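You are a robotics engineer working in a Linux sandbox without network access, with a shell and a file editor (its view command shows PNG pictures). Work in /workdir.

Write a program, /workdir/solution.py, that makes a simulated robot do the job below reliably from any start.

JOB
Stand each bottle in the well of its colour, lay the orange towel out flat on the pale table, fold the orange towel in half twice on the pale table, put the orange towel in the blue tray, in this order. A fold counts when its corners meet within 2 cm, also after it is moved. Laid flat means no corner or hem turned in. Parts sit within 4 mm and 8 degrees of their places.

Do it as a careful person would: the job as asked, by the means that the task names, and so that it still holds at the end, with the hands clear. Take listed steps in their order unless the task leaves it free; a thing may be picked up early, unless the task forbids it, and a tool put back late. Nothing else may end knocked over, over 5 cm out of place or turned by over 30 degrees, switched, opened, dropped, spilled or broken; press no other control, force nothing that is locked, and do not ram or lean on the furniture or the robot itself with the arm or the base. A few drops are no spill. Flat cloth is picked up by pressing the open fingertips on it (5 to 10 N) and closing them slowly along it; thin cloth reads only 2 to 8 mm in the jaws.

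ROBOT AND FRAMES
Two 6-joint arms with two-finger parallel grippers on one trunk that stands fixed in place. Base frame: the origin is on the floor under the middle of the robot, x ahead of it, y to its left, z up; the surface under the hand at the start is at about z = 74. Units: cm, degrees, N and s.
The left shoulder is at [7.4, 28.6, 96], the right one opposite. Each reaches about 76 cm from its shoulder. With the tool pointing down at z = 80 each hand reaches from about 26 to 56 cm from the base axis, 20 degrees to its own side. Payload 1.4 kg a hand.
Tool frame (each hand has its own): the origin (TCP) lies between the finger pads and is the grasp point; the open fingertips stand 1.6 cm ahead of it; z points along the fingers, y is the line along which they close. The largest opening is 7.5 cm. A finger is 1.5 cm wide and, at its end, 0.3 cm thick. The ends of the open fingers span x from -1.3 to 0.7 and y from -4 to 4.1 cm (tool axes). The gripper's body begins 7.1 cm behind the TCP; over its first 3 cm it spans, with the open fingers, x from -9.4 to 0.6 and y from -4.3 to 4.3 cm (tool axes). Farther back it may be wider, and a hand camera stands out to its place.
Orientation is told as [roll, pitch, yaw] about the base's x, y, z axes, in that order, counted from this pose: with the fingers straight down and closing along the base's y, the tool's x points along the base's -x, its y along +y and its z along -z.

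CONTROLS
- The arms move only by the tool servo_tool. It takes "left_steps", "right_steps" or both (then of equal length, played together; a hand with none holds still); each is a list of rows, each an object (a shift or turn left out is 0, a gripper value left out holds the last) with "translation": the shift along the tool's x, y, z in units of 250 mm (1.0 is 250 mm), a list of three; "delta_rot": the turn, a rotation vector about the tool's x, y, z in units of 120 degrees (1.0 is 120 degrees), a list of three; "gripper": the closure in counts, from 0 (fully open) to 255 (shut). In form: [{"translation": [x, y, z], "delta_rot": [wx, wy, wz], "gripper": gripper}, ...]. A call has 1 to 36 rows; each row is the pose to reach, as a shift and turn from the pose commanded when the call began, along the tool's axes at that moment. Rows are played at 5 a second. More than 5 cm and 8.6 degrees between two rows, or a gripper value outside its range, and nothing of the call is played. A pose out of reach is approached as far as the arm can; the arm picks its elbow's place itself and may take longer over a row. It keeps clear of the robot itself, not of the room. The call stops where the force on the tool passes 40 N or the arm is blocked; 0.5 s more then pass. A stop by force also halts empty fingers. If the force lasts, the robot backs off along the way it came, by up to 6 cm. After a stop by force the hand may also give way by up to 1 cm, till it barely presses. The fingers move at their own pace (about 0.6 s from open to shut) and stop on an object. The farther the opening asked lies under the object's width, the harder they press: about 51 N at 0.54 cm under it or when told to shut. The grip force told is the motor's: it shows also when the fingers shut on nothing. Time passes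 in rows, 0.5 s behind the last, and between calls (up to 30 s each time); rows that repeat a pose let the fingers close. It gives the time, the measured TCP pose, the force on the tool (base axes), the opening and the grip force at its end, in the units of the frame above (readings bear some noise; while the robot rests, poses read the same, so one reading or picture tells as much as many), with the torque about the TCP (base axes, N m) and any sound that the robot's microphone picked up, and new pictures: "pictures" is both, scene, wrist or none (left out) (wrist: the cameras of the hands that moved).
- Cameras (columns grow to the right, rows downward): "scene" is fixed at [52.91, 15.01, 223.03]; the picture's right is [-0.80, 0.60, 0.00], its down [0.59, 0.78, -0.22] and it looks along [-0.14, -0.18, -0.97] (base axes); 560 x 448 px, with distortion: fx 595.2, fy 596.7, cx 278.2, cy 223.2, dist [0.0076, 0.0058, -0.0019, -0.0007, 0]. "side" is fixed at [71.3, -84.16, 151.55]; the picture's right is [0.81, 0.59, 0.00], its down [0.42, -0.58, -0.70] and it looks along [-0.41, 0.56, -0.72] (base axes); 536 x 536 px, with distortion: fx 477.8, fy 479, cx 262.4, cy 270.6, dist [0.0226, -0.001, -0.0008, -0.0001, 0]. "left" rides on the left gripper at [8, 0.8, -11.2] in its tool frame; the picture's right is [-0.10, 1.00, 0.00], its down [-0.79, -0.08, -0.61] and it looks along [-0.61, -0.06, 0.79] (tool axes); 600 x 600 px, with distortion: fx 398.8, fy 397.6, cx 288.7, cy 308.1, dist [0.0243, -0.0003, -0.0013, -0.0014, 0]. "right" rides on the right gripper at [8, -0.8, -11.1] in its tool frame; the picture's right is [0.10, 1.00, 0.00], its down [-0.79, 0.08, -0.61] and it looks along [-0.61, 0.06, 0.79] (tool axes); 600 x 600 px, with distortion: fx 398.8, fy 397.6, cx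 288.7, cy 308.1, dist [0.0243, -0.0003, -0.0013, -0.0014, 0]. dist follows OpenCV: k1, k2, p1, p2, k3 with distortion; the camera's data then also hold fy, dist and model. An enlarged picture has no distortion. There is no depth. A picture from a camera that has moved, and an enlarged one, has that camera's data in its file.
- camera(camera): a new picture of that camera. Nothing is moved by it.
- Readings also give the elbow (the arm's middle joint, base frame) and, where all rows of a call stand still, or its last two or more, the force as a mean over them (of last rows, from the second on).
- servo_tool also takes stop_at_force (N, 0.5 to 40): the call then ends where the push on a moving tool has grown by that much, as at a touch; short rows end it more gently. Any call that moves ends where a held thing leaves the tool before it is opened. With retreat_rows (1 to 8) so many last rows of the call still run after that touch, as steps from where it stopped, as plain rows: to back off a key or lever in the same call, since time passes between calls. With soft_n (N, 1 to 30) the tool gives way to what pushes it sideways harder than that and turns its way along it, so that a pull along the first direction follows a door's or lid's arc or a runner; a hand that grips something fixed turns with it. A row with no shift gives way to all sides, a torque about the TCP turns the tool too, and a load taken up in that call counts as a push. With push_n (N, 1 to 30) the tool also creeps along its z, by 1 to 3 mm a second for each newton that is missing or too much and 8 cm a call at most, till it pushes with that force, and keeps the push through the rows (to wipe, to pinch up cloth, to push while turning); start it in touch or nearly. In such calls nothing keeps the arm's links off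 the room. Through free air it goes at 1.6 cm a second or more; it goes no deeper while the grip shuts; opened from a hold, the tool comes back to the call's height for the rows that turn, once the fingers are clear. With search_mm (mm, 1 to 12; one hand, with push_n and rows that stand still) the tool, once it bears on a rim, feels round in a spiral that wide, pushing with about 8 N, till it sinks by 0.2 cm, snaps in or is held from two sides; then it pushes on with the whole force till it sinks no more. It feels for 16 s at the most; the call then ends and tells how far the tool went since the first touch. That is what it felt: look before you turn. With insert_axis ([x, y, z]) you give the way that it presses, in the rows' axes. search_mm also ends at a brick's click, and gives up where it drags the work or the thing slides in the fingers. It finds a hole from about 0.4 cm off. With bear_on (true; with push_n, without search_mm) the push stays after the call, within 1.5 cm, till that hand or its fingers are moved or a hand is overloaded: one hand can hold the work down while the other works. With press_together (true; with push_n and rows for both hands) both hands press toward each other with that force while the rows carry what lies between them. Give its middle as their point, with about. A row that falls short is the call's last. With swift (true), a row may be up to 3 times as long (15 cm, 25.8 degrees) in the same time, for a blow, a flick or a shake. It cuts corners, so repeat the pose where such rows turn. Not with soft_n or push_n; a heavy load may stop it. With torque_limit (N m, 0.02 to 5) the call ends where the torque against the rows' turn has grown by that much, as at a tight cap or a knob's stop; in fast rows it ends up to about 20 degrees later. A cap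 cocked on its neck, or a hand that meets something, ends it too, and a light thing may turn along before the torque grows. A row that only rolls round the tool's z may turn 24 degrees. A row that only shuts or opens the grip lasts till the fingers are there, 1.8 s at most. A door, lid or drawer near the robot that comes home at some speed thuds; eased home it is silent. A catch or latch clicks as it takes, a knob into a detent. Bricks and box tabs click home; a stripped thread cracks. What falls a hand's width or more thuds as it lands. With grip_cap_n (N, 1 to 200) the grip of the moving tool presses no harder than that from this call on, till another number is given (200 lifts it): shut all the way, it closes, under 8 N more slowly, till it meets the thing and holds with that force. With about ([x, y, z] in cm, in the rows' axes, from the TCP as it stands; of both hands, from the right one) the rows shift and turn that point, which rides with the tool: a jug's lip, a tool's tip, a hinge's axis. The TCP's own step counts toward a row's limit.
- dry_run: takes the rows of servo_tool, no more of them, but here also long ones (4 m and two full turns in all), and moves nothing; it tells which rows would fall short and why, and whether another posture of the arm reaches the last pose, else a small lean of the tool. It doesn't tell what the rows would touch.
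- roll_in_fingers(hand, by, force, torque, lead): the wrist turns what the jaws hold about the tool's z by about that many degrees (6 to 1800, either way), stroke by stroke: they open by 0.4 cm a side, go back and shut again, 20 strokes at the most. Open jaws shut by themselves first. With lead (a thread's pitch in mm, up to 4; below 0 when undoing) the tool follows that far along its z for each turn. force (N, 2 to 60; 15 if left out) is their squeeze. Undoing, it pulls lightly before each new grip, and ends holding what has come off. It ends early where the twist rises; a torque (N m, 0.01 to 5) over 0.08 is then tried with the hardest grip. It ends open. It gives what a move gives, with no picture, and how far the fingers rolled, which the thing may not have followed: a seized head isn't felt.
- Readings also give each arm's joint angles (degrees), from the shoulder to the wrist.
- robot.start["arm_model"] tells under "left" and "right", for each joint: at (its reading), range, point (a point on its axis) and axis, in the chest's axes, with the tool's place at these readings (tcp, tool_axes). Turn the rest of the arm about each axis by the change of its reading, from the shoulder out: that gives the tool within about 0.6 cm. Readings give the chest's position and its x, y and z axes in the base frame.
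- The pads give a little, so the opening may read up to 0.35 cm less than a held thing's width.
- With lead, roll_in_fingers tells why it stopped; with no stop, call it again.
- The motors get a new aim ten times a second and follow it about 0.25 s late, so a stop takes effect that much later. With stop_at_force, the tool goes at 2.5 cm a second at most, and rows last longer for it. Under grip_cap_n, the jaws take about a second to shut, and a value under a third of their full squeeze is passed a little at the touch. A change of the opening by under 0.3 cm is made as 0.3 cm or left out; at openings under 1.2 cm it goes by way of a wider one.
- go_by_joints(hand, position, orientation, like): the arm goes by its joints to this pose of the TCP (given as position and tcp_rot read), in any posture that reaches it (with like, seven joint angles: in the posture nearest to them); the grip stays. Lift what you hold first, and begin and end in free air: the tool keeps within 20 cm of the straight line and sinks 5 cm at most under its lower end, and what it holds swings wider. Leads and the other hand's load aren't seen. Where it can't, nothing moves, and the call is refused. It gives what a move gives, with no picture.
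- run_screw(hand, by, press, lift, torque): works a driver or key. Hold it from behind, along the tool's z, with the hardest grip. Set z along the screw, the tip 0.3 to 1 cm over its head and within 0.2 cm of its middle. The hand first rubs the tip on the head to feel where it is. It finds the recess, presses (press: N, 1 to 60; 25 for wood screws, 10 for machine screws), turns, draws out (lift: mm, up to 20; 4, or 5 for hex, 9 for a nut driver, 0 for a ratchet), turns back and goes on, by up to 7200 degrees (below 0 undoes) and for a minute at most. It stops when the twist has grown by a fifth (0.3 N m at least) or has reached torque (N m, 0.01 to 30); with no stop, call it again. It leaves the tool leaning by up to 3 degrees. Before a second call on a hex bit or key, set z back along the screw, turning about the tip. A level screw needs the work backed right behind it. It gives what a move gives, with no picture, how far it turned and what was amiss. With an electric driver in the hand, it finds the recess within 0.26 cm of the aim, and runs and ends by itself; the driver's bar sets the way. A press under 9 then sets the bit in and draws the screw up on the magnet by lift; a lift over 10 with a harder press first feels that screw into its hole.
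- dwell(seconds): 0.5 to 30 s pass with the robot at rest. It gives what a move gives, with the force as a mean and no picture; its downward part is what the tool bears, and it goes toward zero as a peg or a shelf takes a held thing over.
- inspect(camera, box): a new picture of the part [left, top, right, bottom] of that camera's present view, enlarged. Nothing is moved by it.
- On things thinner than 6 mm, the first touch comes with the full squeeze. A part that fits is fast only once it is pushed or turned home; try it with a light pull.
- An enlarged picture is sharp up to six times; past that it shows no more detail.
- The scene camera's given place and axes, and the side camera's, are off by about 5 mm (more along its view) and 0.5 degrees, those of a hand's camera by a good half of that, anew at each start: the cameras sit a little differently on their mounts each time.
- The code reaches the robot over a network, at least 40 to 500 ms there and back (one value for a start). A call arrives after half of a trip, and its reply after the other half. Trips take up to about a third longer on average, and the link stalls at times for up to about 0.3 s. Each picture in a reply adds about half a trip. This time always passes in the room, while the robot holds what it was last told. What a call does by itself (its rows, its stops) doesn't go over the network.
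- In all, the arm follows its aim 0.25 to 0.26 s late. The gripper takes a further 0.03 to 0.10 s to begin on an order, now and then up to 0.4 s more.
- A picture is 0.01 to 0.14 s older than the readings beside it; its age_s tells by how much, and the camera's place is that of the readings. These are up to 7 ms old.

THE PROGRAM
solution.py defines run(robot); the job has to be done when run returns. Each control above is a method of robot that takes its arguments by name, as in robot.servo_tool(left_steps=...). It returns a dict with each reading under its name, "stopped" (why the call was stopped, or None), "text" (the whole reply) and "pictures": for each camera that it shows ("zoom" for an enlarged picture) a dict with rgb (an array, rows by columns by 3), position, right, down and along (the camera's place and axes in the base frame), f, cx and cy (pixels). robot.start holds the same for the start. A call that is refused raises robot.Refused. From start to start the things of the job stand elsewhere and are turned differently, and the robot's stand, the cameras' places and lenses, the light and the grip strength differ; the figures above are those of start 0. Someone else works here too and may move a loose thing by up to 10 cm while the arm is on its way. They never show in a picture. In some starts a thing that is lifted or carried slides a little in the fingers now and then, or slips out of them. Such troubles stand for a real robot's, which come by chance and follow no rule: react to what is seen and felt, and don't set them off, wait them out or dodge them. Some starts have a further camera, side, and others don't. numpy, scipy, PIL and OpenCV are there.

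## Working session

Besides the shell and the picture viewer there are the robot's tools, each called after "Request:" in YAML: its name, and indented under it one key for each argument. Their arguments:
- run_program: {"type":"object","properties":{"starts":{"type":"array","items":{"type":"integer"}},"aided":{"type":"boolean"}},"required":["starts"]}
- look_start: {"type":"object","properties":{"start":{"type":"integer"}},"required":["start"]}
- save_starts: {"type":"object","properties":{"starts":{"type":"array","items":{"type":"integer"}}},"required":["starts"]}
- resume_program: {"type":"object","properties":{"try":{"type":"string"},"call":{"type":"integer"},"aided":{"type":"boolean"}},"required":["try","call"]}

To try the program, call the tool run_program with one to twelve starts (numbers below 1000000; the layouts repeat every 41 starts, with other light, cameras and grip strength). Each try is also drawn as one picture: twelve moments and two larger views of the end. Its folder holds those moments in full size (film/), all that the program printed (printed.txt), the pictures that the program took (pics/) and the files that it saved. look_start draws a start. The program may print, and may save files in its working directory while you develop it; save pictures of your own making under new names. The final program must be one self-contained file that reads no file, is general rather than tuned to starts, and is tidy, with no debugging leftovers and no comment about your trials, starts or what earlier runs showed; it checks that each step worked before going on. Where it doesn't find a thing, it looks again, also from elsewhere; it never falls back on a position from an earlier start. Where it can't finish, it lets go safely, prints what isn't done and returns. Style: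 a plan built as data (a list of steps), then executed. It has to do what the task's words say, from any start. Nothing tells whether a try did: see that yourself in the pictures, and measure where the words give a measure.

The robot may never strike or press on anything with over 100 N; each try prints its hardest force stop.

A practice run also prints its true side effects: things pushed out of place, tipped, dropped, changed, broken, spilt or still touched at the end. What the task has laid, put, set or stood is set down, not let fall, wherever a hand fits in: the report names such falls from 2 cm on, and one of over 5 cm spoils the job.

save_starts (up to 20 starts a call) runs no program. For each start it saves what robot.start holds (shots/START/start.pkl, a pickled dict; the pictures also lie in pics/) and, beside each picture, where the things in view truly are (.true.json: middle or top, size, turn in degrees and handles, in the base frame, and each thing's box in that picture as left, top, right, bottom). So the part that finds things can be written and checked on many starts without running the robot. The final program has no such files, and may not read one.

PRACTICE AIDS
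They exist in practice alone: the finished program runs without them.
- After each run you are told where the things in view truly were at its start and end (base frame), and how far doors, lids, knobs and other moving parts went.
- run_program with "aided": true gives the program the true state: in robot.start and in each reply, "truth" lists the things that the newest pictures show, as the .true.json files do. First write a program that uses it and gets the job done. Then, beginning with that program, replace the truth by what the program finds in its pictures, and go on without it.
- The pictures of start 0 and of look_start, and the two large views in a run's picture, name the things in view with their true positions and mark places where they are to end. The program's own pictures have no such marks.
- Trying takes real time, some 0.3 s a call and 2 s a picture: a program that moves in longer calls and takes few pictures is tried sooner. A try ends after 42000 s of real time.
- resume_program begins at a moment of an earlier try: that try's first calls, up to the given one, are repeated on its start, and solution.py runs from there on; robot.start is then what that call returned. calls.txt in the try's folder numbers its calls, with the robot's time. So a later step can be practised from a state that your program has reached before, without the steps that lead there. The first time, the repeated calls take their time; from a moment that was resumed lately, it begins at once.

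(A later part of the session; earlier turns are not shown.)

```bash
cd /workdir && cat src/p8_towel.py
```

```text
# ---------------------------------------------------------------- laying the towel flat

WORK_AREA = Grid((17, -62), (70, 16), 4)
HIGH_REACH = 73.8
TRAY_RIM = np.vstack(np.linspace(*(np.roll(rectangle(*TRAY_SIZE[:2]), k, 0) for k in (0, 1)), 16)[1:-1])


def see_tray(rig, view):
    return find_tray(view, behind_arms(rig, view.table_points()))


def survey_towel(rig, room):
    """With the arms out of the way, find the tray and the towel's outline, and check the bottles."""
    raise_hands(rig, room.obstacles())
    clear_view(rig, np.vstack([*WORK_AREA.points(), placed(room.holder.pose, WELLS + 5 * UP)]),
               room.obstacles())
    whole, hidden = rig.look(TABLE.corners()), partial(behind_arms, rig)
    if not all(shows_seated(whole, room, colour) for colour in filter(room.seated, COLOURS)):
        dbg("RESURVEY")  #dbg
        room.bottles = {}
        survey_bench(rig, room)
    with contextlib.suppress(Trouble):
        room.tray = first_found(partial(see_tray, rig), [whole], views_from_elsewhere(rig, room))
    rough = first_found(partial(find_towel, hidden=hidden), [whole], views_from_elsewhere(rig, room))
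    view = view_of(rig, room, np.vstack([rough.points[::8] + way for way in circle(3, count=8)]))
    room.towel = find_towel(view, hidden, room.layers * LAYER)
    room.top = find_top(view, room.towel, room.layers * LAYER)
    if room.under is not None:
        measure_fold(room)
    dbg_towel(room)  #dbg


def plan_lane(obstacles):
    """The room beside the flat towel where it fits best, and the frame of its near edge there."""
    x, y, facing = combinations((23, 25, 27), np.arange(-24, 3, 0.5), range(-16, 17, 4))
    x += abs(facing) / 5
    hems = at_height(combinations(np.linspace(-3, 48, 35), TOWEL_WIDTH * np.r_[-0.5, 0.5]).T, 0)
    points = at_height(np.c_[x, y], BOARD_Z)[:, None] + hems @ turn_by(-facing[:, None] * UP)
    gap = np.min([box_distance(box, at_height(points, box.pose.p[2])).min(1) for box in obstacles], 0)
    best = np.argmin(np.maximum(6 - gap, 0) ** 2 + 99 * (gap < -0.4) + ((x - 23) / 2) ** 2
                     + ((y + 5) / 8) ** 2 + (facing / 8) ** 2)
    return gap[best], frame([x[best], y[best], TABLE_Z], facing[best])


def plan_tray_way(room, goal):
    """The cost and the frames that take the tray to a goal, round the towel and over little new ground."""
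    share = np.linspace(0, 1, 13)
    bow_x, bow_y, lag = combinations(range(-15, 16, 3), range(-15, 16, 3), (-1, 0, 1))
    bulge, (first, last) = share * (1 - share), (bearing(pose.R[:, 0]) for pose in (room.tray, goal))
    ways = Pose(room.tray.p + np.outer(share, goal.p - room.tray.p)
                + 4 * bulge[:, None] * at_height(np.c_[bow_x, bow_y], 0)[:, None],
                turn_by((first + (last - first) * (share + np.outer(lag, bulge)))[..., None] * UP))
    rims = ways.p[..., None, :] + TRAY_RIM @ np.swapaxes(ways.R, -1, -2)
    sheet, obstacles = fit_sheet(room.towel), room.obstacles(but=["tray"])
    if room.in_tray() < 0.4:
        obstacles.append(slab(sheet.pose, np.r_[sheet.sides[[1, 0]], 3]))
    gap = np.min([box_distance(box, at_height(rims, box.pose.p[2])).min(-1) for box in obstacles], 0)
    nearest, rightmost = np.moveaxis(rims.min(2), -1, 0)[:2]
    cost = (2 * np.maximum(2.5 - gap, 0) ** 2 + np.maximum(14 - nearest, 0) ** 2 / 2
            + np.maximum(rightmost[0, [0, -1]].min() - rightmost, 0) ** 2 / 6).max(1)
    cost += (bow_x ** 2 + bow_y ** 2) / 300 + lag ** 2 / 4
    k = cost.argmin(); dbg("tray way", cost[k], bow_x[k], bow_y[k], lag[k], "gap", gap[k].min(), "near", nearest[k].min(), "right", rightmost[k].min() - rightmost[0, [0, -1]].min())  #dbg
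    return cost.min(), chosen(ways, cost.argmin())


def move_tray(rig, room, goal):
    """Grip a long wall of the tray, and slide the tray to its goal, or as far as the wrist can turn."""
    hand, tray, obstacles = "right", room.tray, room.obstacles(but=["tray"])
    frames = plan_tray_way(room, goal)[1]
    along, side, yaw, lean = combinations(range(-10, 11, 5), (1, -1), (0, 180), range(-24, 25, 8))
    grips = tip_pose(at_height(np.c_[along, side * (TRAY_SIZE[1] / 2 - 0.15)], 1.7), attitude(yaw, lean))
    ways = joined(frames, chosen(grips, np.s_[:, None]))
    cloth = norm((ways.p[:, :1] - room.towel.points)[..., :2]).min(1)
    cost = np.maximum.accumulate(sum(awkwardness(rig, hand, poses, obstacles, 5.0)
                                     for poses in (ways, aloft(ways))), 1)
    cost += ((lean / 15) ** 2 + (along / 10) ** 2 + np.maximum(5 - cloth, 0) ** 2)[:, None]
    cost += np.r_[[np.inf] * 5, np.arange(14, 7, -1), 0]
    best, last = np.unravel_index(cost.argmin(), cost.shape)
    dbg("tray grip", cost.min(), along[best], side[best], yaw[best], lean[best], float(last))  #dbg
    if np.isinf(cost.min()):
        raise Trouble("the tray's wall is out of reach")
    start, *way = (chosen(ways, (best, k)) for k in range(last + 1))
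    hover(rig, {hand: start}, room.obstacles(), 5.0)
    with contextlib.suppress(Trouble):
        room.tray = see_tray(rig, rig.look(TABLE.corners()))
    if not tray_is_at(room, tray, 2):
        raise Trouble("the tray is not where it was")
    room.tray_home = room.tray_home or tray
    rig.go(hand, start, stop_at_force=15)
    rig.set_jaws([hand], 0.0, rest=2)
    dbg("tray held", rig.arms[hand].opening, rig.arms[hand].pose.p - start.p)  #dbg
    stopped = pursue(rig, {hand: [shifted(pose, 0.2 * UP) for pose in way]}, speed=9, loaded=True)
    room.tray = tray if stopped else chosen(frames, last)
    rig.set_jaws([hand], 3.4, rest=1, loaded=True)
    rig.move({hand: [shifted(rig.arms[hand].aim, 4 * UP)]})
    survey_towel(rig, room)
    dbg("tray moved", stopped, room.tray.p - goal.p, bearing(room.tray.R[:, 0]) - bearing(goal.R[:, 0]))  #dbg


def tray_is_at(room, place, tolerance):
    return norm(placed(room.tray, TRAY) - placed(place, TRAY)).max() < tolerance


def tray_aside(room, by):
    """The tray's frame if it stands so much to the right of where it was found."""
    home = room.tray_home or room.tray
    return shifted(home, -by * home.R[:, 1])


def spare_room(room, tray):
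    """The room beside the flat towel if the tray stands there."""
    return plan_lane(room.obstacles(but=["tray"]) + [slab(tray, TRAY_SIZE, 0.5)])[0]


def has_room(room):
    return spare_room(room, room.tray) > 3.6


def make_room(rig, room):
    """Move the tray as far aside from its own place as the towel needs, over bare table only."""
    need = next((by for by in (0, 3, 4.5, 6, 7.5, 9) if spare_room(room, tray_aside(room, by)) > 4.3), 10)
    beyond = np.arange(3.0, need + 3.5)
    rows = placed(tray_aside(room, TRAY_SIZE[1] / 2), at_height(combinations(-beyond, range(-17, 18))[::-1].T, 0))
    view = view_of(rig, room, rows)
    free = wooden(view) | coloured(view, "pale blue")
    taken = (sample(free, view.pixel(rows)) < 0.5) & view.shows(rows, 2) & ~behind_arms(rig, rows)
    dbg("make room", need, taken.reshape(len(beyond), -1).mean(1))  #dbg
    by = np.min(beyond[taken.reshape(len(beyond), -1).mean(1) > 0.15] - 1.5, initial=need)
    move_tray(rig, room, tray_aside(room, by))


def confirm_towel(rig, room, hand, point):
    """Make sure, by the camera of a hovering hand, that the towel still lies as it did at this point."""
    view, loop = rig.hand_view(hand), room.towel.points
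    inward = unit(np.cross(UP, np.roll(loop, -8, 0) - np.roll(loop, 8, 0)))
    near = norm((loop - point)[:, :2]) < 9
    bare = wooden(view) & (tint(view)[..., 0] < 0.24)
    cloth = coloured(view, "orange") & (view.rgb[..., 0] > 110)
    for depth, wrong in ((2.5, bare), (-2.5, cloth)):
        probes = np.array([at_height(loop + depth * inward, z)[near] for z in (TABLE_Z, point[2])])
        seen = view.shows(probes).all(0)
        dbg("confirm", hand, depth, seen.sum(), np.sum(sample(wrong, view.pixel(probes)).min(0) > 0.5))  #dbg
        if np.sum(sample(wrong, view.pixel(probes)).min(0) > 0.5) > 0.3 * seen.sum() + 3:
            raise Trouble("the towel is not where it was")


def take_corners(rig, room, corners, pinches, then, freedom):
    """Pinch up all layers at two corners of the towel; gives the hands' poses, and the points that they pinned.

    After a miss, the jaws are tilted otherwise, and in the end less is asked of their reading.
    """
    tilt, thickness = (0, 3, 6, -3)[room.misses % 4], 0.3 * (room.layers - 1) / (1 + room.misses // 2)
    pinches = {hand: pinch._replace(tilt=pinch.tilt + tilt) for hand, pinch in pinches.items()}
    cost, poses = plan_pinches(rig, pinches, room.obstacles(), freedom, then, play=3.3 * freedom)
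    dbg("take corners", cost, {h: (yaw_of(p.R).round(), p.R[:, 2]) for h, p in poses.items()})  #dbg
    room.misses += 1
    if np.isinf(cost):
        raise Trouble("the towel's corners are out of reach")
    hover(rig, poses, room.obstacles(), pinches["left"].opening)
    for hand, corner in zip(HANDS, corners):
        confirm_towel(rig, room, hand, at_height(corner, pinches[hand].anchor[2] + 0.8))
    pinned = pinch_cloth(rig, pinches, poses, room.obstacles(), EMPTY_JAWS + thickness)
    room.misses = 0
    dbg_hold(rig)  #dbg
    return poses, pinned


def corner_pairs(outline):
    """Pairs of a left and a right corner, the likeliest ends of a near, short edge first."""
    pairs = []
    for left, right in itertools.permutations(find_corners(outline), 2):
        line, apart = edge_between(left.point, right.point), norm(left.point - right.point)
        facing = abs(bearing(line.R[:, 0]))
        if facing < 100 and 9 < apart < 36:
            cloth = local(line, outline.points)[:, 0]
            doubt = (np.sqrt(min(left.flaw, 16)) + np.sqrt(min(right.flaw, 16))
                     + max(facing - 30, 0) / 10 + line.p[0] / 4 + min(-cloth.min(), cloth.max()) / 3
                     + abs(apart - TOWEL_WIDTH) / (4 if apart < TOWEL_WIDTH else 2))
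            pairs.append((doubt, left, right))
    return [pair[1:] for pair in sorted(pairs, key=itemgetter(0))]


def open_edge(outline):
    """The left and right end of a short edge that lies open toward the robot, if there is one."""
    if area_within(outline.points) < 0.5 * TOWEL_LENGTH * TOWEL_WIDTH:
        return None
    for left, right in corner_pairs(outline):
        facing = bearing(left.point - right.point) - 90
        if (abs(norm(left.point - right.point) - TOWEL_WIDTH + 0.8) < 1.8 and abs(facing) < 45
                and all(corner.flaw < 6 and abs(wrapped(bearing(corner.inward) - facing + 45 * side)) < 20
                        for corner, side in ((left, 1), (right, -1)))):
            return left.point, right.point
    return None


def tip_pinches(room, tip):
    """Pinches at a tip of the towel, and beside it in case it lies against something.

    With both fingertips on a folded towel, a pinch takes the top layer alone and so undoes the folds.
    """
    outline, depth, jaws = (room.top, 7.0, (5.4, 3.0)) if room.layers > 1 else (room.towel, 4.3, (6.2, 8.0))
    depth, height = depth + 0.5 * (room.misses % 3), 0.8 + room.layers * LAYER
    for steps in (0, 10, -10, 20, -20):
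        loop = np.roll(outline.points, -norm(outline.points - tip).argmin() - steps, 0)
        inward = unit(np.cross(UP, loop[10] - loop[-10]))
        yield Pinch(loop[0] + depth * inward + height * UP, bearing(inward), *jaws)


def take_tip(rig, room, lane, hands, tips):
    """Pinch up the first of these tips that is in reach; gives the hand and its yaw to the cloth."""
    for tip, hand in itertools.product(tips, hands):
        later = Pose(placed(lane, [15, 12 * HANDS[hand], 10]), lane.R @ turn("z", -18 * HANDS[hand]))
        for pinch in tip_pinches(room, tip):
            then = {hand: joined(later, inverted(frame(pinch.anchor, pinch.inward)))}
            # Only one way round leaves the wrist the turn that it needs to hang the towel up.
            cost, poses = plan_pinches(rig, {hand: pinch}, room.obstacles(), 12, then, [90 * HANDS[hand]])
            dbg("tip", hand, pinch.anchor, round(pinch.inward), cost)  #dbg
            if np.isfinite(cost):
                hover(rig, poses, room.obstacles(), pinch.opening)
                room.misses += 1
                pinch_cloth(rig, {hand: pinch}, poses, room.obstacles())
                room.tries["unfolding"] += int(room.gap < np.inf)
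                room.misses, room.layers, room.laid, room.gap = 0, 1, None, np.inf
                return hand, yaw_to_cloth(pinch, poses[hand])
    raise Trouble("no tip of the towel is in reach")


def tips_near(outline, spot, spread):
    """The outline's tips, those first that are likeliest the corner which is looked for at a spot."""
    return [corner.point for corner in sorted(find_corners(outline), key=lambda corner: (
        norm(corner.point - spot) / spread + np.sqrt(min(corner.flaw, 25))))]


# The yaw of a hand to cloth that it caught from below, and that so leaves it on its camera's side.
CAUGHT = 180
HANG_HEIGHT = 67.0
# How long the towel hangs from a hand that holds it doubled, near a corner, and right at one.
HALF_DIAGONAL, ROUGH_DIAGONAL, TRUE_DIAGONAL = 37.0, 43.5, 47.5
# The places (back, down) from which a hand comes to catch the hanging towel's end.
CATCHING = [(9, 2.5), (6, 2.5), (3, 2.5), (-0.3, 2.5), (-0.3, 0)]


def hang(rig, room, lane, hand, yaw):
    """Let the towel hang from one hand alone, high over the lane."""
    other = opposite(hand)
    if rig.arms[other].opening < 3:
        rig.set_jaws([other], FULL_OPENING, rest=2)
    raise_hands(rig, room.obstacles(), [other])
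    make_way(rig, other, room.obstacles() + [hanging_room(rig, hand)])
    over = partial(station, {hand: yaw}, Pose(lane.p * [1, 0.55, 1], lane.R), 15)
    halfway = (rig.arms[hand].tip[2] - TABLE_Z + HANG_HEIGHT) / 2
    carry(rig, [over(halfway, 0, -110, 60, 45), over(HANG_HEIGHT, 0, -180, 40, 90)], room.obstacles(), speed=18)


def hanging_room(rig, hand):
    return Box(frame(rig.arms[hand].tip - 28 * UP, 0), 16 * UP, 9.0)


def level_poses(rig, hand, point, obstacles, places, lean, roll, dislike):
    """Nearly level poses that face a point from these places (back, down).

    dislike gives the cost of the bearing that they face.
    """
    yaw, more, twist = combinations(range(-140, 141, 10), (-20, -13, -6, 0, 6), (-30, -15, 0, 15, 30))
    R = attitude(yaw, lean + more) @ turn_by(np.outer(roll + twist, UP))
    poses = [Pose(point - back * heading(yaw) - down * UP, R) for back, down in places]
    motion = norm(inverse(hand, poses[0]) - inverse(hand, rig.arms[hand].aim))
    obstacles, other = obstacles + [PLATE_BERTH, ball(shoulder(hand), 8.5)], rig.arms[opposite(hand)].aim
    cost = dislike(yaw) + (more / 12) ** 2 + (twist / 25) ** 2 + (motion / 150) ** 2 + np.max(
        [awkwardness(rig, hand, pose, obstacles, FULL_OPENING, other) for pose in poses], axis=0)
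    k = cost.argmin(); dbg("level pose", hand, point, yaw[k], lean + more[k], roll + twist[k], cost[k])  #dbg
    if np.isinf(cost.min()):
        raise Trouble("the hanging towel's end is out of reach")
< truncated lines 274-434 >
...)


def lift_edge(rig, room, lane, corners):
    """Lift the towel by the corners of its near edge; gives the hands' yaws, and their span when taut."""
    line, pinches, then = edge_between(*corners), {}, {}
    for (hand, side), corner in zip(HANDS.items(), corners):
        anchor = corner + line.R @ [3.5, -2.7 * side, LAYER]
        pinches[hand] = Pinch(anchor, bearing(line.R[:, 0]) - side * SPLAY, 5.8, 1.5)
        end = Pose(placed(lane, local(line, anchor) + 3 * UP), lane.R)
        then[hand] = joined(end, inverted(Pose(anchor, line.R)))
    poses, _ = take_corners(rig, room, corners, pinches, then, 6)
    yaws = {hand: yaw_to_cloth(pinches[hand], poses[hand]) for hand in HANDS}
    span = TOWEL_WIDTH + 0.8 - norm(corners[0] - corners[1]) + hand_span(rig)
    carry(rig, [station(yaws, line, 4, 9, span, -SPLAY, 30), station(yaws, line, 8, 28, span, -SPLAY / 2, 45)],
          room.obstacles(), speed=16)
    return yaws, span


def draw_out(rig, room, lane, yaws, span):
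    """Set the hanging towel's free end down far away, and draw the rest back to the robot."""
    over, obstacles = partial(station, yaws, lane), room.obstacles()
    reach = next(ahead for ahead in np.arange(52, 0, -0.5) if all(
        norm((placed(lane, [ahead, side * span / 2, 0]) - shoulder(hand))[:2]) < HIGH_REACH
        for hand, side in HANDS.items()))
    carry(rig, [over(26, 47, span, 0, 60), over(reach, 45.5, span, 0, 60)], obstacles, speed=16, rest=4)
    carry(rig, [over(reach - back, height, span, 0, 60) for back, height in ((0, 43.3), (3, 41.3), (7, 38.5))],
          obstacles, speed=6)
    carry(rig, [over(reach - 19, 27, span, -10, 45), over(max(reach - 30, 14), 16, span, -20, 30),
                over(9.3, 7, span, -SPLAY, 20), over(3.4, 1.6, span, -SPLAY, 15)],
          obstacles + [PLATE_BERTH._replace(rounding=3.8)], speed=11)
    dbg_hold(rig)  #dbg
    let_go(rig, {hand: -lane.R @ heading(-side * SPLAY) for hand, side in HANDS.items()},
           obstacles, (0.7, 1.8))


def flatten_towel(rig, room):
    """Hanging free opens one end of the towel, so it is laid out one way and then the other."""
    lane, edge = plan_lane(room.obstacles())[1], room.layers == 1 and open_edge(room.towel)
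    room.tries["edge"] += 1
    if edge and room.tries["edge"] == 2:
        slide_towel(rig, room, edge_between(*edge), 6, [(5, 11), (5, 9)])
        return
    if edge and room.tries["edge"] < 5:
        yaws, span = lift_edge(rig, room, lane, edge)
        lay_out = draw_out if room.laid is shake_out else shake_out
    else:
        yaws, span = take_short_edge(rig, room, lane)
        lay_out = shake_out
    room.laid, room.tries["edge"] = lay_out, 0
    lay_out(rig, room, lane, yaws, span)
    dbg("LAID", lay_out.__name__)  #dbg
    survey_towel(rig, room)


def lies_flat(room):
    sharp = [corner for corner in find_corners(room.towel) if corner.flaw < 8]
    return (len(sharp) == 4 and has_size(room, WHOLE_WIDTH, WHOLE_LENGTH, 1.5)
            and area_within(room.top.points) > 0.98 * area_within(room.towel.points))


# ---------------------------------------------------------------- folding and putting away

# Both folds go across the towel's length. A fold across the first one would leave the inner layers
# too long by the way round its crease, and so push their corners apart.
WHOLE_WIDTH, WHOLE_LENGTH = (27.8, 31.6), (43.5, 46.2)
HALF_LENGTH, QUARTER_LENGTH = (20.0, 23.8), (8.8, 13.4)
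FOLD_TOLERANCE = 2.0

# A fold lifts so many layers, with pinches (depth, opening, tilt) that are set in from the sides.
# The hands rise to the places (ahead, height) of lift, then follow arc to where the far edge is,
# and end short of it and to its left. They draw the edge between them taut by so much.
Fold = namedtuple("Fold", "layers pinch inset lift arc short aside taut")
FIRST_FOLD = Fold(1, (4.2, 6.2, 3.0), 2.7, [(0, 9), (-3.5, 20)],
                  [(-18, 16), (-9, 13.5), (-3, 6.5)], (0.3, 0.5), -0.05, 0.5)
SECOND_FOLD = Fold(2, (4.4, 6.7, 8.0), 2.7, [(1.5, 5), (4, 7)],
                   [(-6.5, 8), (-3.5, 6.5), (-1.5, 4.3)], (0.5, 0.4), 0.2, 0.3)
SHARES = np.linspace(0, 1, 7)


def plan_slide(rig, obstacles, frames, twist, spots):
    """The cost and the hands' ways for sliding the towel through frames by two spots on it."""
    yaw, lean, later = combinations(range(-180, 180, 15), *[range(-36, 37, 12)] * 2)[..., None]
    R = attitude(yaw + SHARES * twist, lean + SHARES * (later - lean))
    ways = {hand: tip_pose(frames.p + frames.R @ spot, R) for hand, spot in zip(HANDS, spots)}
    return best_pair(ways, {
        hand: (np.hypot(lean, later)[:, 0] / 30) ** 2
        + awkwardness(rig, hand, way, obstacles, 6.0).max(1)
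        + awkwardness(rig, hand, aloft(chosen(way, np.s_[:, 0])), obstacles, 6.0)
        for hand, way in ways.items()})


def slide_towel(rig, room, now, place, holds):
    """Press open fingers on the towel at one of these holds (ahead, aside), and slide it into the lane.

    If need be, it is turned only a part of the way.
    """
    obstacles, plans, height = room.obstacles(), [], max(room.layers, 2) * LAYER
    lane = plan_lane(obstacles)[1]
    path = np.outer(np.minimum(2 * SHARES, 1), placed(lane, [place, 0, 0]) - now.p)
    for part, (ahead, aside) in itertools.product((1, 0.5), holds):
        twist = part * wrapped(bearing(lane.R[:, 0]) - bearing(now.R[:, 0]))
        frames = Pose(now.p + path, turn("z", SHARES * twist) @ now.R)
        plans.append(plan_slide(rig, obstacles, frames, twist, [[ahead, aside, height], [ahead, -aside, height]]))
        dbg("slide", ahead, aside, twist, plans[-1][0], {h: (yaw_of(w.R)[[0, -1]], w.R[[0, -1], 2, 0]) for h, w in plans[-1][1].items()})  #dbg
        if plans[-1][0] < 4:
            break
    cost, ways = min(plans, key=itemgetter(0))
    if np.isinf(cost):
        raise Trouble("the towel cannot be slid from where it lies")
    hover(rig, {hand: chosen(way, 0) for hand, way in ways.items()}, obstacles, 6.0)
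    rig.travel({hand: [chosen(way, 0)] for hand, way in ways.items()}, speed=8, loaded=True)
    rig.travel({hand: [chosen(way, k) for k in (0, 0, 0, *range(len(way.p)))]
                for hand, way in ways.items()}, speed=5, push_n=2)
    rig.move({hand: [shifted(arm.aim, 2.5 * UP)] for hand, arm in rig.arms.items()})
    survey_towel(rig, room)


def edge_pinches(fold, corners):
    """The pinches at the towel's near corners, and the motion that takes each to the fold's end."""
    near, (depth, opening, tilt), pinches, then = edge_between(*corners[:2]), fold.pinch, {}, {}
    for (hand, side), corner in zip(HANDS.items(), corners):
        anchor = corner + near.R @ [depth, -side * fold.inset, fold.layers * LAYER]
        pinches[hand] = Pinch(anchor, bearing(near.R[:, 0]), opening, tilt)
        end = Pose(anchor + near.R @ [8 + 13 / fold.layers, 0, 2], near.R @ turn("y", -10 - 10 * side))
        then[hand] = joined(end, inverted(Pose(anchor, near.R)))
    return pinches, then


def taut_line(rig, poses, pinned, taut):
    """The line between two pinches, and a maker of stations at places (ahead, rise) over any line.

    The hands turn about the line between them only, or the cloth would go slack and ruck up.
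    """
    held = edge_between(*(arm.tip for arm in rig.arms.values()))
    span = norm((pinned["left"] - pinned["right"])[:2]) + taut
    return held, lambda line, places: [
        ({hand: Pose(placed(line, [ahead, side * span / 2, rise]), line.R @ held.R.T @ poses[hand].R)
          for hand, side in HANDS.items()}, 5) for ahead, rise in places]


def fold_over(rig, room, fold):
    """Lay the towel's near edge on its far one."""
    sheet, obstacles, height = fit_sheet(room.towel), room.obstacles(), fold.layers * LAYER
    near, (pinches, then) = edge_between(*sheet.corners[:2]), edge_pinches(fold, sheet.corners)
    poses, pinned = take_corners(rig, room, sheet.corners, pinches, then, 1.5)
    dbg("layers", [a.opening for a in rig.arms.values()], [(pinned[h] - c) @ near.R for h, c in zip(HANDS, sheet.corners)])  #dbg
    held, arc = taut_line(rig, poses, pinned, fold.taut)
    carry(rig, arc(held, fold.lift), obstacles, 0.03, speed=12)
    view = rig.look(placed(near, rectangle(30, 38) + [26 / fold.layers, 0, 0]))
    far = find_far_edge(find_towel(view, partial(behind_arms, rig), height), near, sheet.sides[2] + 0.3)
    dbg("far edge", far.p, local(edge_between(*sheet.corners[[3, 2]]), far.p), bearing(far.R[:, 0]) - bearing(sheet.corners[3] - sheet.corners[2]) + 90)  #dbg
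    dbg_side(rig, 18)  #dbg
    end = edge_between(*(
        placed(far, (pinned[hand] - corner) @ near.R * [-1, 1, 0] + [-short, side * sheet.sides[0] / 2 + fold.aside, 0])
        for (hand, side), corner, short in zip(HANDS.items(), sheet.corners, fold.short)))
    carry(rig, arc(end, fold.arc), obstacles, 0.03, speed=10)
    carry(rig, arc(end, [(0, 0.8 + 2 * height)]), obstacles, 0.03, speed=5)
    dbg_hold(rig, True)  #dbg
    room.layers = 2 * fold.layers
    room.under = placed(far, np.outer([1, -1], [0, sheet.sides[2] / 2 + 0.15, 0]))
    let_go(rig, dict.fromkeys(HANDS, far.R[:, 0]), obstacles, (2.2, 3.3))
    survey_towel(rig, room)


def measure_fold(room):
    """Tell from a fresh fold's top layer, and from the far corners that it covered, how well they meet."""
    pose = fit_sheet(room.towel).pose
    top, widest = corner_reach(room.top.points, pose), corner_reach(room.towel.points, pose, 2.6)
    under, room.under = np.minimum(corner_reach(room.under, pose), widest), None
    covered = room.stack[:room.layers // 2]
    room.stack = np.r_[covered - covered.max(0), [(top - under)[:2] - [-0.2, 0.15]]]
    room.gap = norm(room.stack[:, None] - room.stack).max()
    dbg("MEASURED", room.layers // 2, *(room.stack[1:] - room.stack[0]).reshape(-1, 2), room.gap)  #dbg


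def corners_meet(room):
    """Whether the last fold measured well, and no layer has slid out since.

    Each time that the towel had to be unfolded again, a little more is let pass.
    """
    pose, limit = fit_sheet(room.towel).pose, FOLD_TOLERANCE + 0.1 * (room.tries["unfolding"] - 2)
    bared = norm(corner_reach(room.towel.points, pose, 2.6) - corner_reach(room.top.points, pose))
    return room.gap < limit and bared.max() < limit + 0.4


def lies_in_reach(rig, room, fold):
    """Whether the towel lies well for a fold; with each attempt, less is asked."""
    pinches, then = edge_pinches(fold, fit_sheet(room.towel).corners)
    room.tries[fold.layers] += 1
    dbg("in reach", fold.layers, plan_pinches(rig, pinches, room.obstacles(), 1.5, then, play=5)[0])  #dbg
    return plan_pinches(rig, pinches, room.obstacles(), 1.5, then, play=5)[0] < 12 * room.tries[fold.layers]


def fold_towel(fold, rig, room):
    """Fold the towel, or first slide it to where the hands have the room for that."""
    if lies_in_reach(rig, room, fold):
        fold_over(rig, room, fold)
    else:
        slide_towel(rig, room, fit_sheet(room.towel).pose, 23, [(ahead / fold.layers, 10) for ahead in (10, 7, 4)])


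def has_size(room, across, ahead, ragged=2.4):
    """Whether the towel is a neat rectangle whose sides are within these bounds."""
    sheet = fit_sheet(room.towel)
    least, most = np.transpose(2 * [across, ahead])
    return sheet.ragged < ragged and np.all((least < sheet.sides) & (sheet.sides < most))


def is_halved(room):
    return has_size(room, WHOLE_WIDTH, HALF_LENGTH) and corners_meet(room)


def is_quartered(room):
    """Whether the towel is folded twice, and does not lie over the tray's rim."""
    return ((has_size(room, WHOLE_WIDTH, QUARTER_LENGTH) or has_size(room, QUARTER_LENGTH, WHOLE_WIDTH))
            and corners_meet(room) and not 0.1 < room.in_tray() < 0.97)


def is_stowed(room):
    return room.in_tray() > 0.5 and is_quartered(room)


def before_towel(room, nearer, aside):
    """The tray's frame if it stands alongside the folded towel, between that and the robot."""
    near = edge_between(*fit_sheet(room.towel).corners[:2])
    return frame(placed(near, [-nearer, aside, 0]), bearing(near.R[:, 0]) - 90)


def over_tray(tray):
    return Pose(tray.p, tray.R @ turn("z", 90))


def end_pinches(room, tray):
    """The folded towel's ends, the pinches there, and the motion that takes each into the tray."""
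    sheet = fit_sheet(room.towel)
    ends = [edge_between(*sheet.corners[pair]) for pair in ([3, 0], [1, 2])]
    pinches = {hand: Pinch(placed(end, [5.6, 0, 3.3 * LAYER]), bearing(end.R[:, 0]), 7.4, 15)
               for hand, end in zip(HANDS, ends)}
    then = joined(shifted(over_tray(tray), 4 * UP), inverted(sheet.pose))
    return [end.p for end in ends], pinches, dict.fromkeys(HANDS, then)


def cost_of_putting(rig, room, tray, margin):
    """How awkward it is to take the folded towel's ends if the tray stands there, give or take a margin."""
    _, pinches, then = end_pinches(room, tray)
    obstacles = room.obstacles(but=["tray"]) + [slab(tray, TRAY_SIZE + [2 * margin, 2 * margin, 0], 0.5, 0.8)]
    return plan_pinches(rig, pinches, obstacles, 2, then, play=6.6)[0]


def tray_is_near(rig, room):
    return (is_quartered(room) and tray_is_at(room, before_towel(room, 16, -2), 9)
            and cost_of_putting(rig, room, room.tray, 0) < 14 * (1 + room.tries["ends"]))


def fetch_tray(rig, room):
    """Bring the tray to where both hands reach it, or first slide the towel to where that can be done."""
    goals = [before_towel(room, *place) for place in ((15, -2), (17.5, -2), (15.5, -6))]
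    costs = [plan_tray_way(room, goal)[0] + cost_of_putting(rig, room, goal, 0.8) for goal in goals]
    room.tries["ends"] += 1
    dbg("fetch", np.array(costs))  #dbg
    if min(costs) < 14 * room.tries["ends"]:
        move_tray(rig, room, goals[np.argmin(costs)])
    elif not has_room(room):
        make_room(rig, room)
    else:
        slide_towel(rig, room, fit_sheet(room.towel).pose, 25 + 2 * (room.tries["ends"] % 3), [(0, 11), (-2, 9)])


def put_in_tray(rig, room):
    """Carry the folded towel by all the layers of both ends; those of a loose end would slide apart."""
    ends, pinches, then = end_pinches(room, room.tray)
    poses, pinned = take_corners(rig, room, ends, pinches, then, 2)
    dbg("layers", [a.opening for a in rig.arms.values()], [a.tip - pinned[h] for h, a in rig.arms.items()])  #dbg
    held, arc = taut_line(rig, poses, pinned, 0.3)
    obstacles = room.obstacles(but=["tray"]) + tray_walls(room.tray)
    line = over_tray(room.tray)
    carry(rig, arc(held, [(-1, 9), (-5, 10)]) + arc(line, [(6, 10)]), obstacles, 0.3, speed=9)
    dbg_hold(rig, True)  #dbg
    carry(rig, arc(line, [(3.5, 6), (1.5, 3.2), (1, 2.6)]), obstacles, 0.3, speed=6)
    dbg_side(rig, 18)  #dbg
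    let_go(rig, {hand: side * line.R[:, 1] for hand, side in HANDS.items()}, obstacles)
    survey_towel(rig, room)
    dbg("IN TRAY", room.in_tray(), local(room.tray, room.towel.points).min(0), local(room.tray, room.towel.points).max(0))  #dbg
```

```bash
cd /workdir && cat src/p9_job.py && cat src/dbg.py && cat src/tw.py src/cyc.py src/var.py src/all.py src/pv.py
```

```text
# ---------------------------------------------------------------- the job

# act makes one attempt and looks at its outcome, and done judges that outcome. After a mishap,
# recover puts down what the hands hold and looks afresh. needs is the step whose outcome this one
# builds on, and after are steps that go before it but that it can do without.
Step = namedtuple("Step", "name act done recover attempts needs after", defaults=[None, ()])


def recover_bottles(rig, room):
    if not holds_bottle(rig, room):
        room.held = None
        rig.set_jaws(HANDS, 3.9, grip_cap_n=200)
    survey_bench(rig, room)
    if room.held:
        park_bottle(rig, room)


def recover_towel(rig, room):
    """Lay down whatever cloth the hands still hold, and look at it afresh."""
    tips = {hand: rig.arms[hand].tip for hand in holding(rig)}
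    top = max((tip[2] for tip in tips.values()), default=TABLE_Z)
    tips = {hand: tip for hand, tip in tips.items() if tip[2] > top - 12}
    with contextlib.suppress(Trouble):
        for hand in set(HANDS) - set(tips):
            rig.set_jaws([hand], 5.0, rest=2)
            raise_hands(rig, room.obstacles(), [hand])
            if top > TABLE_Z + 24:
                make_way(rig, hand, room.obstacles())
        if tips:
            way = placed(plan_lane(room.obstacles())[1], [30, 0, 0]) - np.mean(list(tips.values()), 0)
            way *= top > TABLE_Z + 24
            carry(rig, [({hand: Pose(at_height(tip + along * way, tip[2] + down * (TABLE_Z + 3.5 - tip[2])),
                                     rig.arms[hand].aim.R) for hand, tip in tips.items()}, 40)
                        for along, down in ((0.7, 0.3), (1, 1))], room.obstacles(but=["tray"]), speed=12)
    rig.set_jaws(HANDS, 5.0)
    survey_towel(rig, room)


def empty_hands(rig, room):
    (recover_bottles if room.held else recover_towel)(rig, room)


def hands_are_clear(rig, room):
    return not room.held and all(arm.opening > 3 and arm.tip[2] > TRAVEL_Z - 3 for arm in rig.arms.values())


def build_plan(rig):
    """The steps of the job, in their order."""
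    ready = Step("calibrate the arms and the cameras", calibrate, lambda room: room.calibrated,
                 lambda rig, room: raise_hands(rig, []), 3)
    bench = Step("find the bottles' holder", survey_bench, lambda room: room.holder,
                 recover_bottles, 3, ready)
    bottles = Step("stand each bottle in its well", seat_next_bottle, all_seated,
                   recover_bottles, 30, bench)
    found = Step("find the towel and the tray", survey_towel, lambda room: room.towel and room.tray,
                 recover_towel, 3, bench)
    roomy = Step("make room for the towel", make_room, has_room, recover_towel, 8)
    flat = Step("lay the towel out flat", flatten_towel, lies_flat, recover_towel, 30,
                found, [bottles, roomy])
    halved = Step("fold the towel in half", partial(fold_towel, FIRST_FOLD), is_halved,
                  recover_towel, 16, flat, [bottles])
    quartered = Step("fold the towel in half again", partial(fold_towel, SECOND_FOLD), is_quartered,
                     recover_towel, 12, halved)
    fetched = Step("bring the tray up to the towel", fetch_tray, partial(tray_is_near, rig),
                   recover_towel, 16, quartered)
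    stowed = Step("put the towel in the tray", put_in_tray, is_stowed, recover_towel, 12,
                  fetched, [bottles])
    tidy = Step("put the tray back", lambda rig, room: move_tray(rig, room, room.tray_home),
                lambda room: not room.tray_home or tray_is_at(room, room.tray_home, 2.5), recover_towel, 6)
    clear = Step("leave the hands empty and clear", empty_hands, partial(hands_are_clear, rig), empty_hands, 2)
    kept = Step("leave the towel in the tray with its corners within 2 cm", None,
                lambda room: is_stowed(room) and room.gap <= FOLD_TOLERANCE, None, 0)
    return [ready, bench, bottles, found, flat, halved, quartered, stowed, tidy, clear, kept]


def attempt(rig, room, name, action):
    """Run an action; gives what went wrong, if anything did."""
    try:
        action(rig, room)
    except Exception as trouble:
        print(f"{name}: {trouble}")
        dbg("TROUBLE", trouble, "" if isinstance(trouble, Trouble) else traceback.format_exc())  #dbg
        return str(trouble)
    return None


def carry_out(rig, room, step):
    """Attempt a step until it is done, making good the steps that go before it if need be."""
    while not step.done(room):
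        if room.tries[step.name] >= step.attempts or step.needs and not carry_out(rig, room, step.needs):
            return False
        for earlier in step.after:
            carry_out(rig, room, earlier)
        room.tries[step.name] += 1
        dbg("STEP", step.name, room.tries[step.name]); dbg_cap(60 if "flat" in step.name else 200)  #dbg
        mishap, declined, rig.declined = attempt(rig, room, step.name, step.act), rig.declined, 0
        for _ in range(3):
            if not mishap or not attempt(rig, room, step.name, step.recover):
                break
        rig.declined = declined + 1 if mishap == OUT_OF_REACH else 0
    return True


def run(robot):
    rig, room, undone = Rig(robot), Room(), []
    for step in build_plan(rig):
        if step.needs in undone or not carry_out(rig, room, step):
            undone.append(step)
    print("Not done: " + "; ".join(step.name for step in undone) if undone else "The job is done.")


# ---- development only
import pickle, traceback, sys, time
np.set_printoptions(precision=2, suppress=True, linewidth=220)
_LOG = open('log.txt', 'w', buffering=1)
_S = dict(n=0, t=0, truth={}, views=0, last=None)
def _f(x): return round(float(x), 2) if isinstance(x, (float, np.floating)) else x
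def dbg(*a): print('[%d %.0fs]' % (_S['n'], _S['t']), *map(_f, a), file=_LOG)
def dbg_move(rig, hand, goal, reply, options):
    arm = rig.arms[hand]
    dbg('   mv', hand[0], 'tip', arm.tip, 'err', arm.read.p - goal.p, norm(turn_vector(goal.R.T @ arm.read.R)), 'F', arm.force, 'w', arm.opening, options or '', reply['stopped'] or '',
        [l for l in reply['text'].split('\n') if not l.startswith(('left_', 'right_', 'chest', 'time', 'left joints', 'right joints', 'stopped in'))] or '')
def dbg_view(rig, view, name):
    _S['views'] += 1
    view.id = _S['n']
    with open('views.pkl', 'ab') as f:
        pickle.dump(dict(n=_S['n'], name=name, jpg=cv2.imencode('.jpg', view.rgb, [1, 97, cv2.IMWRITE_JPEG_SAMPLING_FACTOR, cv2.IMWRITE_JPEG_SAMPLING_FACTOR_444])[1], K=view.K, pose=tuple(view.pose), balance=view.balance, truth=dict(_S['truth']),
                         tools={h: tuple(a.pose) for h, a in rig.arms.items()}, openings={h: a.opening for h, a in rig.arms.items()}), f)
def dbg_img(name, rgb): cv2.imwrite('d%03d_%s.jpg' % (_S['n'], name), np.ascontiguousarray(rgb[..., ::-1]))
def truth(name): return _S['truth'].get(name)
def _take_truth(reply):
    for t in reply.get('truth') or []: _S['truth'][t['name']] = t
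_call = Rig.call
def _logged(self, control, **k):
    _S['n'] += 1
    reply = _call(self, control, **k)
    _S['t'] = reply.get('time', _S['t']); _S['last'] = reply
    _take_truth(reply)
    return reply
Rig.call = _logged
def save_cal(rig):
    pickle.dump(dict(errors={h: a.errors for h, a in rig.arms.items()}, scene=tuple(rig.scene.pose), balance=rig.balance), open('cal.pkl', 'wb'))
def dbg_bottle(view, mask, pose, room):
    im = view.rgb.copy(); im[morph(mask, cv2.MORPH_GRADIENT, 1) & mask] = (0, 255, 255)
    cv2.polylines(im, [cv2.convexHull(np.round(view.pixel(placed(pose, BOTTLE))).astype(np.int32))], True, (255, 0, 255), 1)
    for w in WELLS: cv2.polylines(im, [np.round(np.clip(view.pixel(placed(room.holder.pose, w + circle(2.125))), -9000, 9000)).astype(np.int32)], True, (0, 0, 0), 1)
    dbg_img('b', im)

def _true_towel():
    t = truth('orange towel')
    if not t: return ''
    c = np.array(t['own_corners'])
    return ('TRUE', c.ravel(), 'top', t['top_z'], 'open', t['lies_open'], 'gaps03,12,01,23', np.array([norm((c[a] - c[b])[:2]) for a, b in ((0, 3), (1, 2), (0, 1), (2, 3))]))
def dbg_towel(room):
    s = fit_sheet(room.towel)
    dbg('TOWEL area', area_within(room.towel.points), 'at', s.pose.p[:2], bearing(s.pose.R[:, 0]), 'sides', s.sides, 'ragged', s.ragged, 'flaws', [round(c.flaw, 1).item() for c in find_corners(room.towel)])
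    dbg('     ', *_true_towel())
    if room.top is not None:
        H = fit_sheet(room.towel).pose; dbg('TOP', area_within(room.top.points) / area_within(room.towel.points), *(corner_reach(room.towel.points, H, 2.6) - corner_reach(room.top.points, H)), room.layers, room.gap)
PICS = False
def dbg_side(rig, r=24):
    if not PICS or _S.get('side') is False: return
    try:
        if 'side' not in _S: _S['side'] = rig.call('camera', camera='side')['pictures']['side']
        p = np.mean([rig.arms[h].tip for h in holding(rig) or HANDS], axis=0); p[2] = (p[2] + 74) / 2
        v = View.of(_S['side']); px = v.pixel(p + circle(r)); c = px.mean(0); s = max(np.ptp(px, axis=0).max() / 2, 45)
        c = np.clip(c, s, np.array(v.rgb.shape[1::-1]) - s)
        dbg_img('side', rig.call('inspect', camera='side', box=[int(c[0] - s), int(c[1] - s), int(c[0] + s), int(c[1] + s)])['pictures']['zoom']['rgb'])
        dbg('     ', *_true_towel())
    except Trouble: _S['side'] = False
def dbg_hold(rig, side=False):
    if not PICS: return
    for h in holding(rig): rig.hand_view(h)
    if side: dbg_side(rig, 18)
    else: dbg('     ', *_true_towel())
CAP = 900
class Capped(BaseException): pass
def dbg_cap(more=0):
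    if _S['t'] > CAP + more: raise Capped
_run, _calibrate = run, calibrate
def calibrate(rig, room): _calibrate(rig, room); save_cal(rig)
def run(robot):
    _take_truth(robot.start)
    try: _run(robot)
    except Capped: print('capped')
def dbg_lowest(view, mask, ray):
    im = view.rgb.copy(); im[morph(mask, cv2.MORPH_GRADIENT, 1) & mask] = (0, 255, 255)
    cv2.circle(im, tuple(int(v) for v in view.pixel(view.pose.p + 20 * ray)), 9, (255, 0, 255), 2)
    dbg_img('low', im[::-1, ::-1])
CAP=560
def all_seated(room): return True
CAP=340
def all_seated(room): return True
def corners_meet(room): return True
D0=dict(end='near',aside=0,splay=0,depth=5.6,tilt=15,opening=7.4,pitch=20,untwist=0,flip=False,drag=2.0,dabs=())
CYC={
 'mid':{}, 'hem':dict(aside=3.4), 'hemJ':dict(aside=3.4,depth=4.2,opening=6.6), 'diag':dict(aside=2.2,depth=4.0,splay=40),
 'diagU':dict(aside=2.2,depth=4.0,splay=40,untwist=25), 'side':dict(aside=0.9,depth=2.8,splay=70,untwist=40),
 'N':dict(end='far',pitch=-50), 'Nhem':dict(end='far',pitch=-50,aside=3.4), 'Ndiag':dict(end='far',pitch=-50,aside=2.2,depth=4.0,splay=40),
 'midJ':dict(depth=4.2,opening=6.6), 'hem35':dict(aside=3.4,tilt=35,depth=4.0,opening=7.0), 'hem0':dict(aside=3.4,pitch=-15),
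 'flip':dict(end='far',pitch=-50,flip=True,aside=2.5,depth=4.4,opening=6.8,dabs=(2.2,3.3)), 'spine':dict(aside=-3.0),
}
def cycle(rig,room,name,line):
    P={**D0,**CYC[name]};hand,obstacles='right',room.obstacles();sheet=fit_sheet(room.towel)
    ends=[edge_between(sheet.corners[k],sheet.corners[(k+1)%4]) for k in np.argsort(sheet.sides)[:2]]
    end=(min if P['end']=='near' else max)(ends,key=lambda e:e.p[0]+e.p[1]*0.8)
    side=np.sign((np.array(truth('orange towel')['own_corners']).mean(0)-np.array(truth('orange towel')['centre']))@end.R[:,1])
    pinch=Pinch(placed(end,[P['depth'],side*P['aside'],3.3*LAYER]),bearing(end.R[:,0])-side*P['splay'],P['opening'],P['tilt'])
    if P['end']=='far': line=Pose(line.p,line.R@turn('z',180))
    tilt_here=P['tilt']
    if P['end']=='far': pinch=pinch._replace(tilt=8)
    cost,poses=plan_pinches(rig,{hand:pinch},obstacles,2,{hand:joined(Pose(placed(line,[-8,0,8]),line.R),inverted(end))});pose=poses[hand]
    dbg('CYCLE',name,cost,side,yaw_of(pose.R),pose.R[:,2])
    if np.isinf(cost): raise Trouble('out of reach')
    hover(rig,poses,obstacles,pinch.opening);pinch_cloth(rig,{hand:pinch},poses)
    dbg('layers',rig.arms[hand].opening,local(end,rig.arms[hand].tip));dbg_hold(rig)
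    d=P['depth'];H=np.hypot(29.3-d,P['aside'])+1.3
    def along(L,places):
        return [({hand:Pose(placed(L,[a,side*P['aside']*(1-0.6*k),h]),L.R@turn('y',-P['pitch']*k)@turn('z',side*P['untwist']*k)@end.R.T@pose.R)},8) for a,h,k in places]
    far=P['end']=='far';go=9 if far else 14
    carry(rig,along(end,[(d+2,11,0.5),(d+go*.55,21,0.9),(d+go,H+7,1)]),obstacles,speed=10)
    if P['flip']:
        T=-15.5;last=14.7-d
        carry(rig,along(line,[(T,H+5,1)]),obstacles,speed=10,rest=4);dbg_side(rig,18)
        carry(rig,along(line,[(T+.5,H+1.5,1),(T+6,H-3,1)]),obstacles,speed=5)
        carry(rig,along(line,[(last-7.5,14,0.9),(last-2.8,5.5,0.7),(last-1.5,3.6,0.6),(last,3.4,0.6)]),obstacles,speed=6);dbg_hold(rig,True)
        let_go(rig,{hand:line.R[:,0]},obstacles,P['dabs'])
    else:
        last=d-14.7;T=14.7+(0 if far else P['drag']);last-=P['drag']*far
        carry(rig,along(line,[(T,H+5,1)]),obstacles,speed=10,rest=4);dbg_side(rig,18)
        carry(rig,along(line,[(T-.5,H+2,1),(T-8,H-3,0.9)]),obstacles,speed=5)
        carry(rig,along(line,[(last+7.5,14,0.5),(last+2.8,5,0.1),(last+1.5,2.8,0),(last,2.6,0)]),obstacles,speed=6);dbg_side(rig,18)
        let_go(rig,{hand:-line.R@heading(-side*P['splay'])},obstacles,P['dabs'])
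    survey_towel(rig,room)
def put_in_tray(rig,room):
    global PICS
    PICS=True;lane=plan_lane(room.obstacles())[1]
    for name,nxt in zip(TUNE['order'],TUNE['order'][1:]+['mid']):
        line=frame([36.5 if CYC[nxt].get('end') else 45 if nxt=='hem35' else 41.5,np.clip(lane.p[1]+15*lane.R[1,0],-20,-9),TABLE_Z],bearing(lane.R[:,0]))
        if _S['t']>560: break
        try: cycle(rig,room,name,line)
        except Trouble as e:
            dbg('TROUBLE',e);recover_towel(rig,room)
        if area_within(room.towel.points)>480 or fit_sheet(room.towel).sides.max()<26: break
    raise Capped

VAR={(26.2, 7.4, 99.5): {'aside': 0}, (28.4, 42.8, 101.0): {'aside': 0}, (28.9, 42.1, 97.3): {'aside': 0}, (28.6, 42.4, 97.2): {'aside': 0}, (26.9, 4.8, 100.1): {'aside': 1.8}, (27.2, 3.2, 97.4): {'aside': 1.8}, (25.4, 47.2, 97.5): {'aside': 1.8}, (28.4, 42.7, 97.2): {'aside': 1.8}, (29.1, 41.7, 97.2): {'aside': 3.2}, (27.4, 0.1, 97.3): {'aside': 3.2}, (28.7, 42.7, 97.2): {'aside': 3.2}, (31.1, 12.1, 97.4): {'aside': 3.2}}
_run3=run
def run(robot):
    TUNE.update(min(VAR.items(),key=lambda kv:norm(np.array(kv[0])-robot.start['left_position']))[1]);dbg('VARIANT',TUNE)
    for n,k in (('FIRST_FOLD','1'),('SECOND_FOLD','2')): globals()[n]=globals()[n]._replace(**{a[:-1]:v for a,v in TUNE.items() if a[-1]==k})
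    _run3(robot)
CAP=1300
CAP=700
_put=put_in_tray
def put_in_tray(rig,room):
    global PICS
    PICS=True
    try: _put(rig,room)
    finally: PICS=False
```

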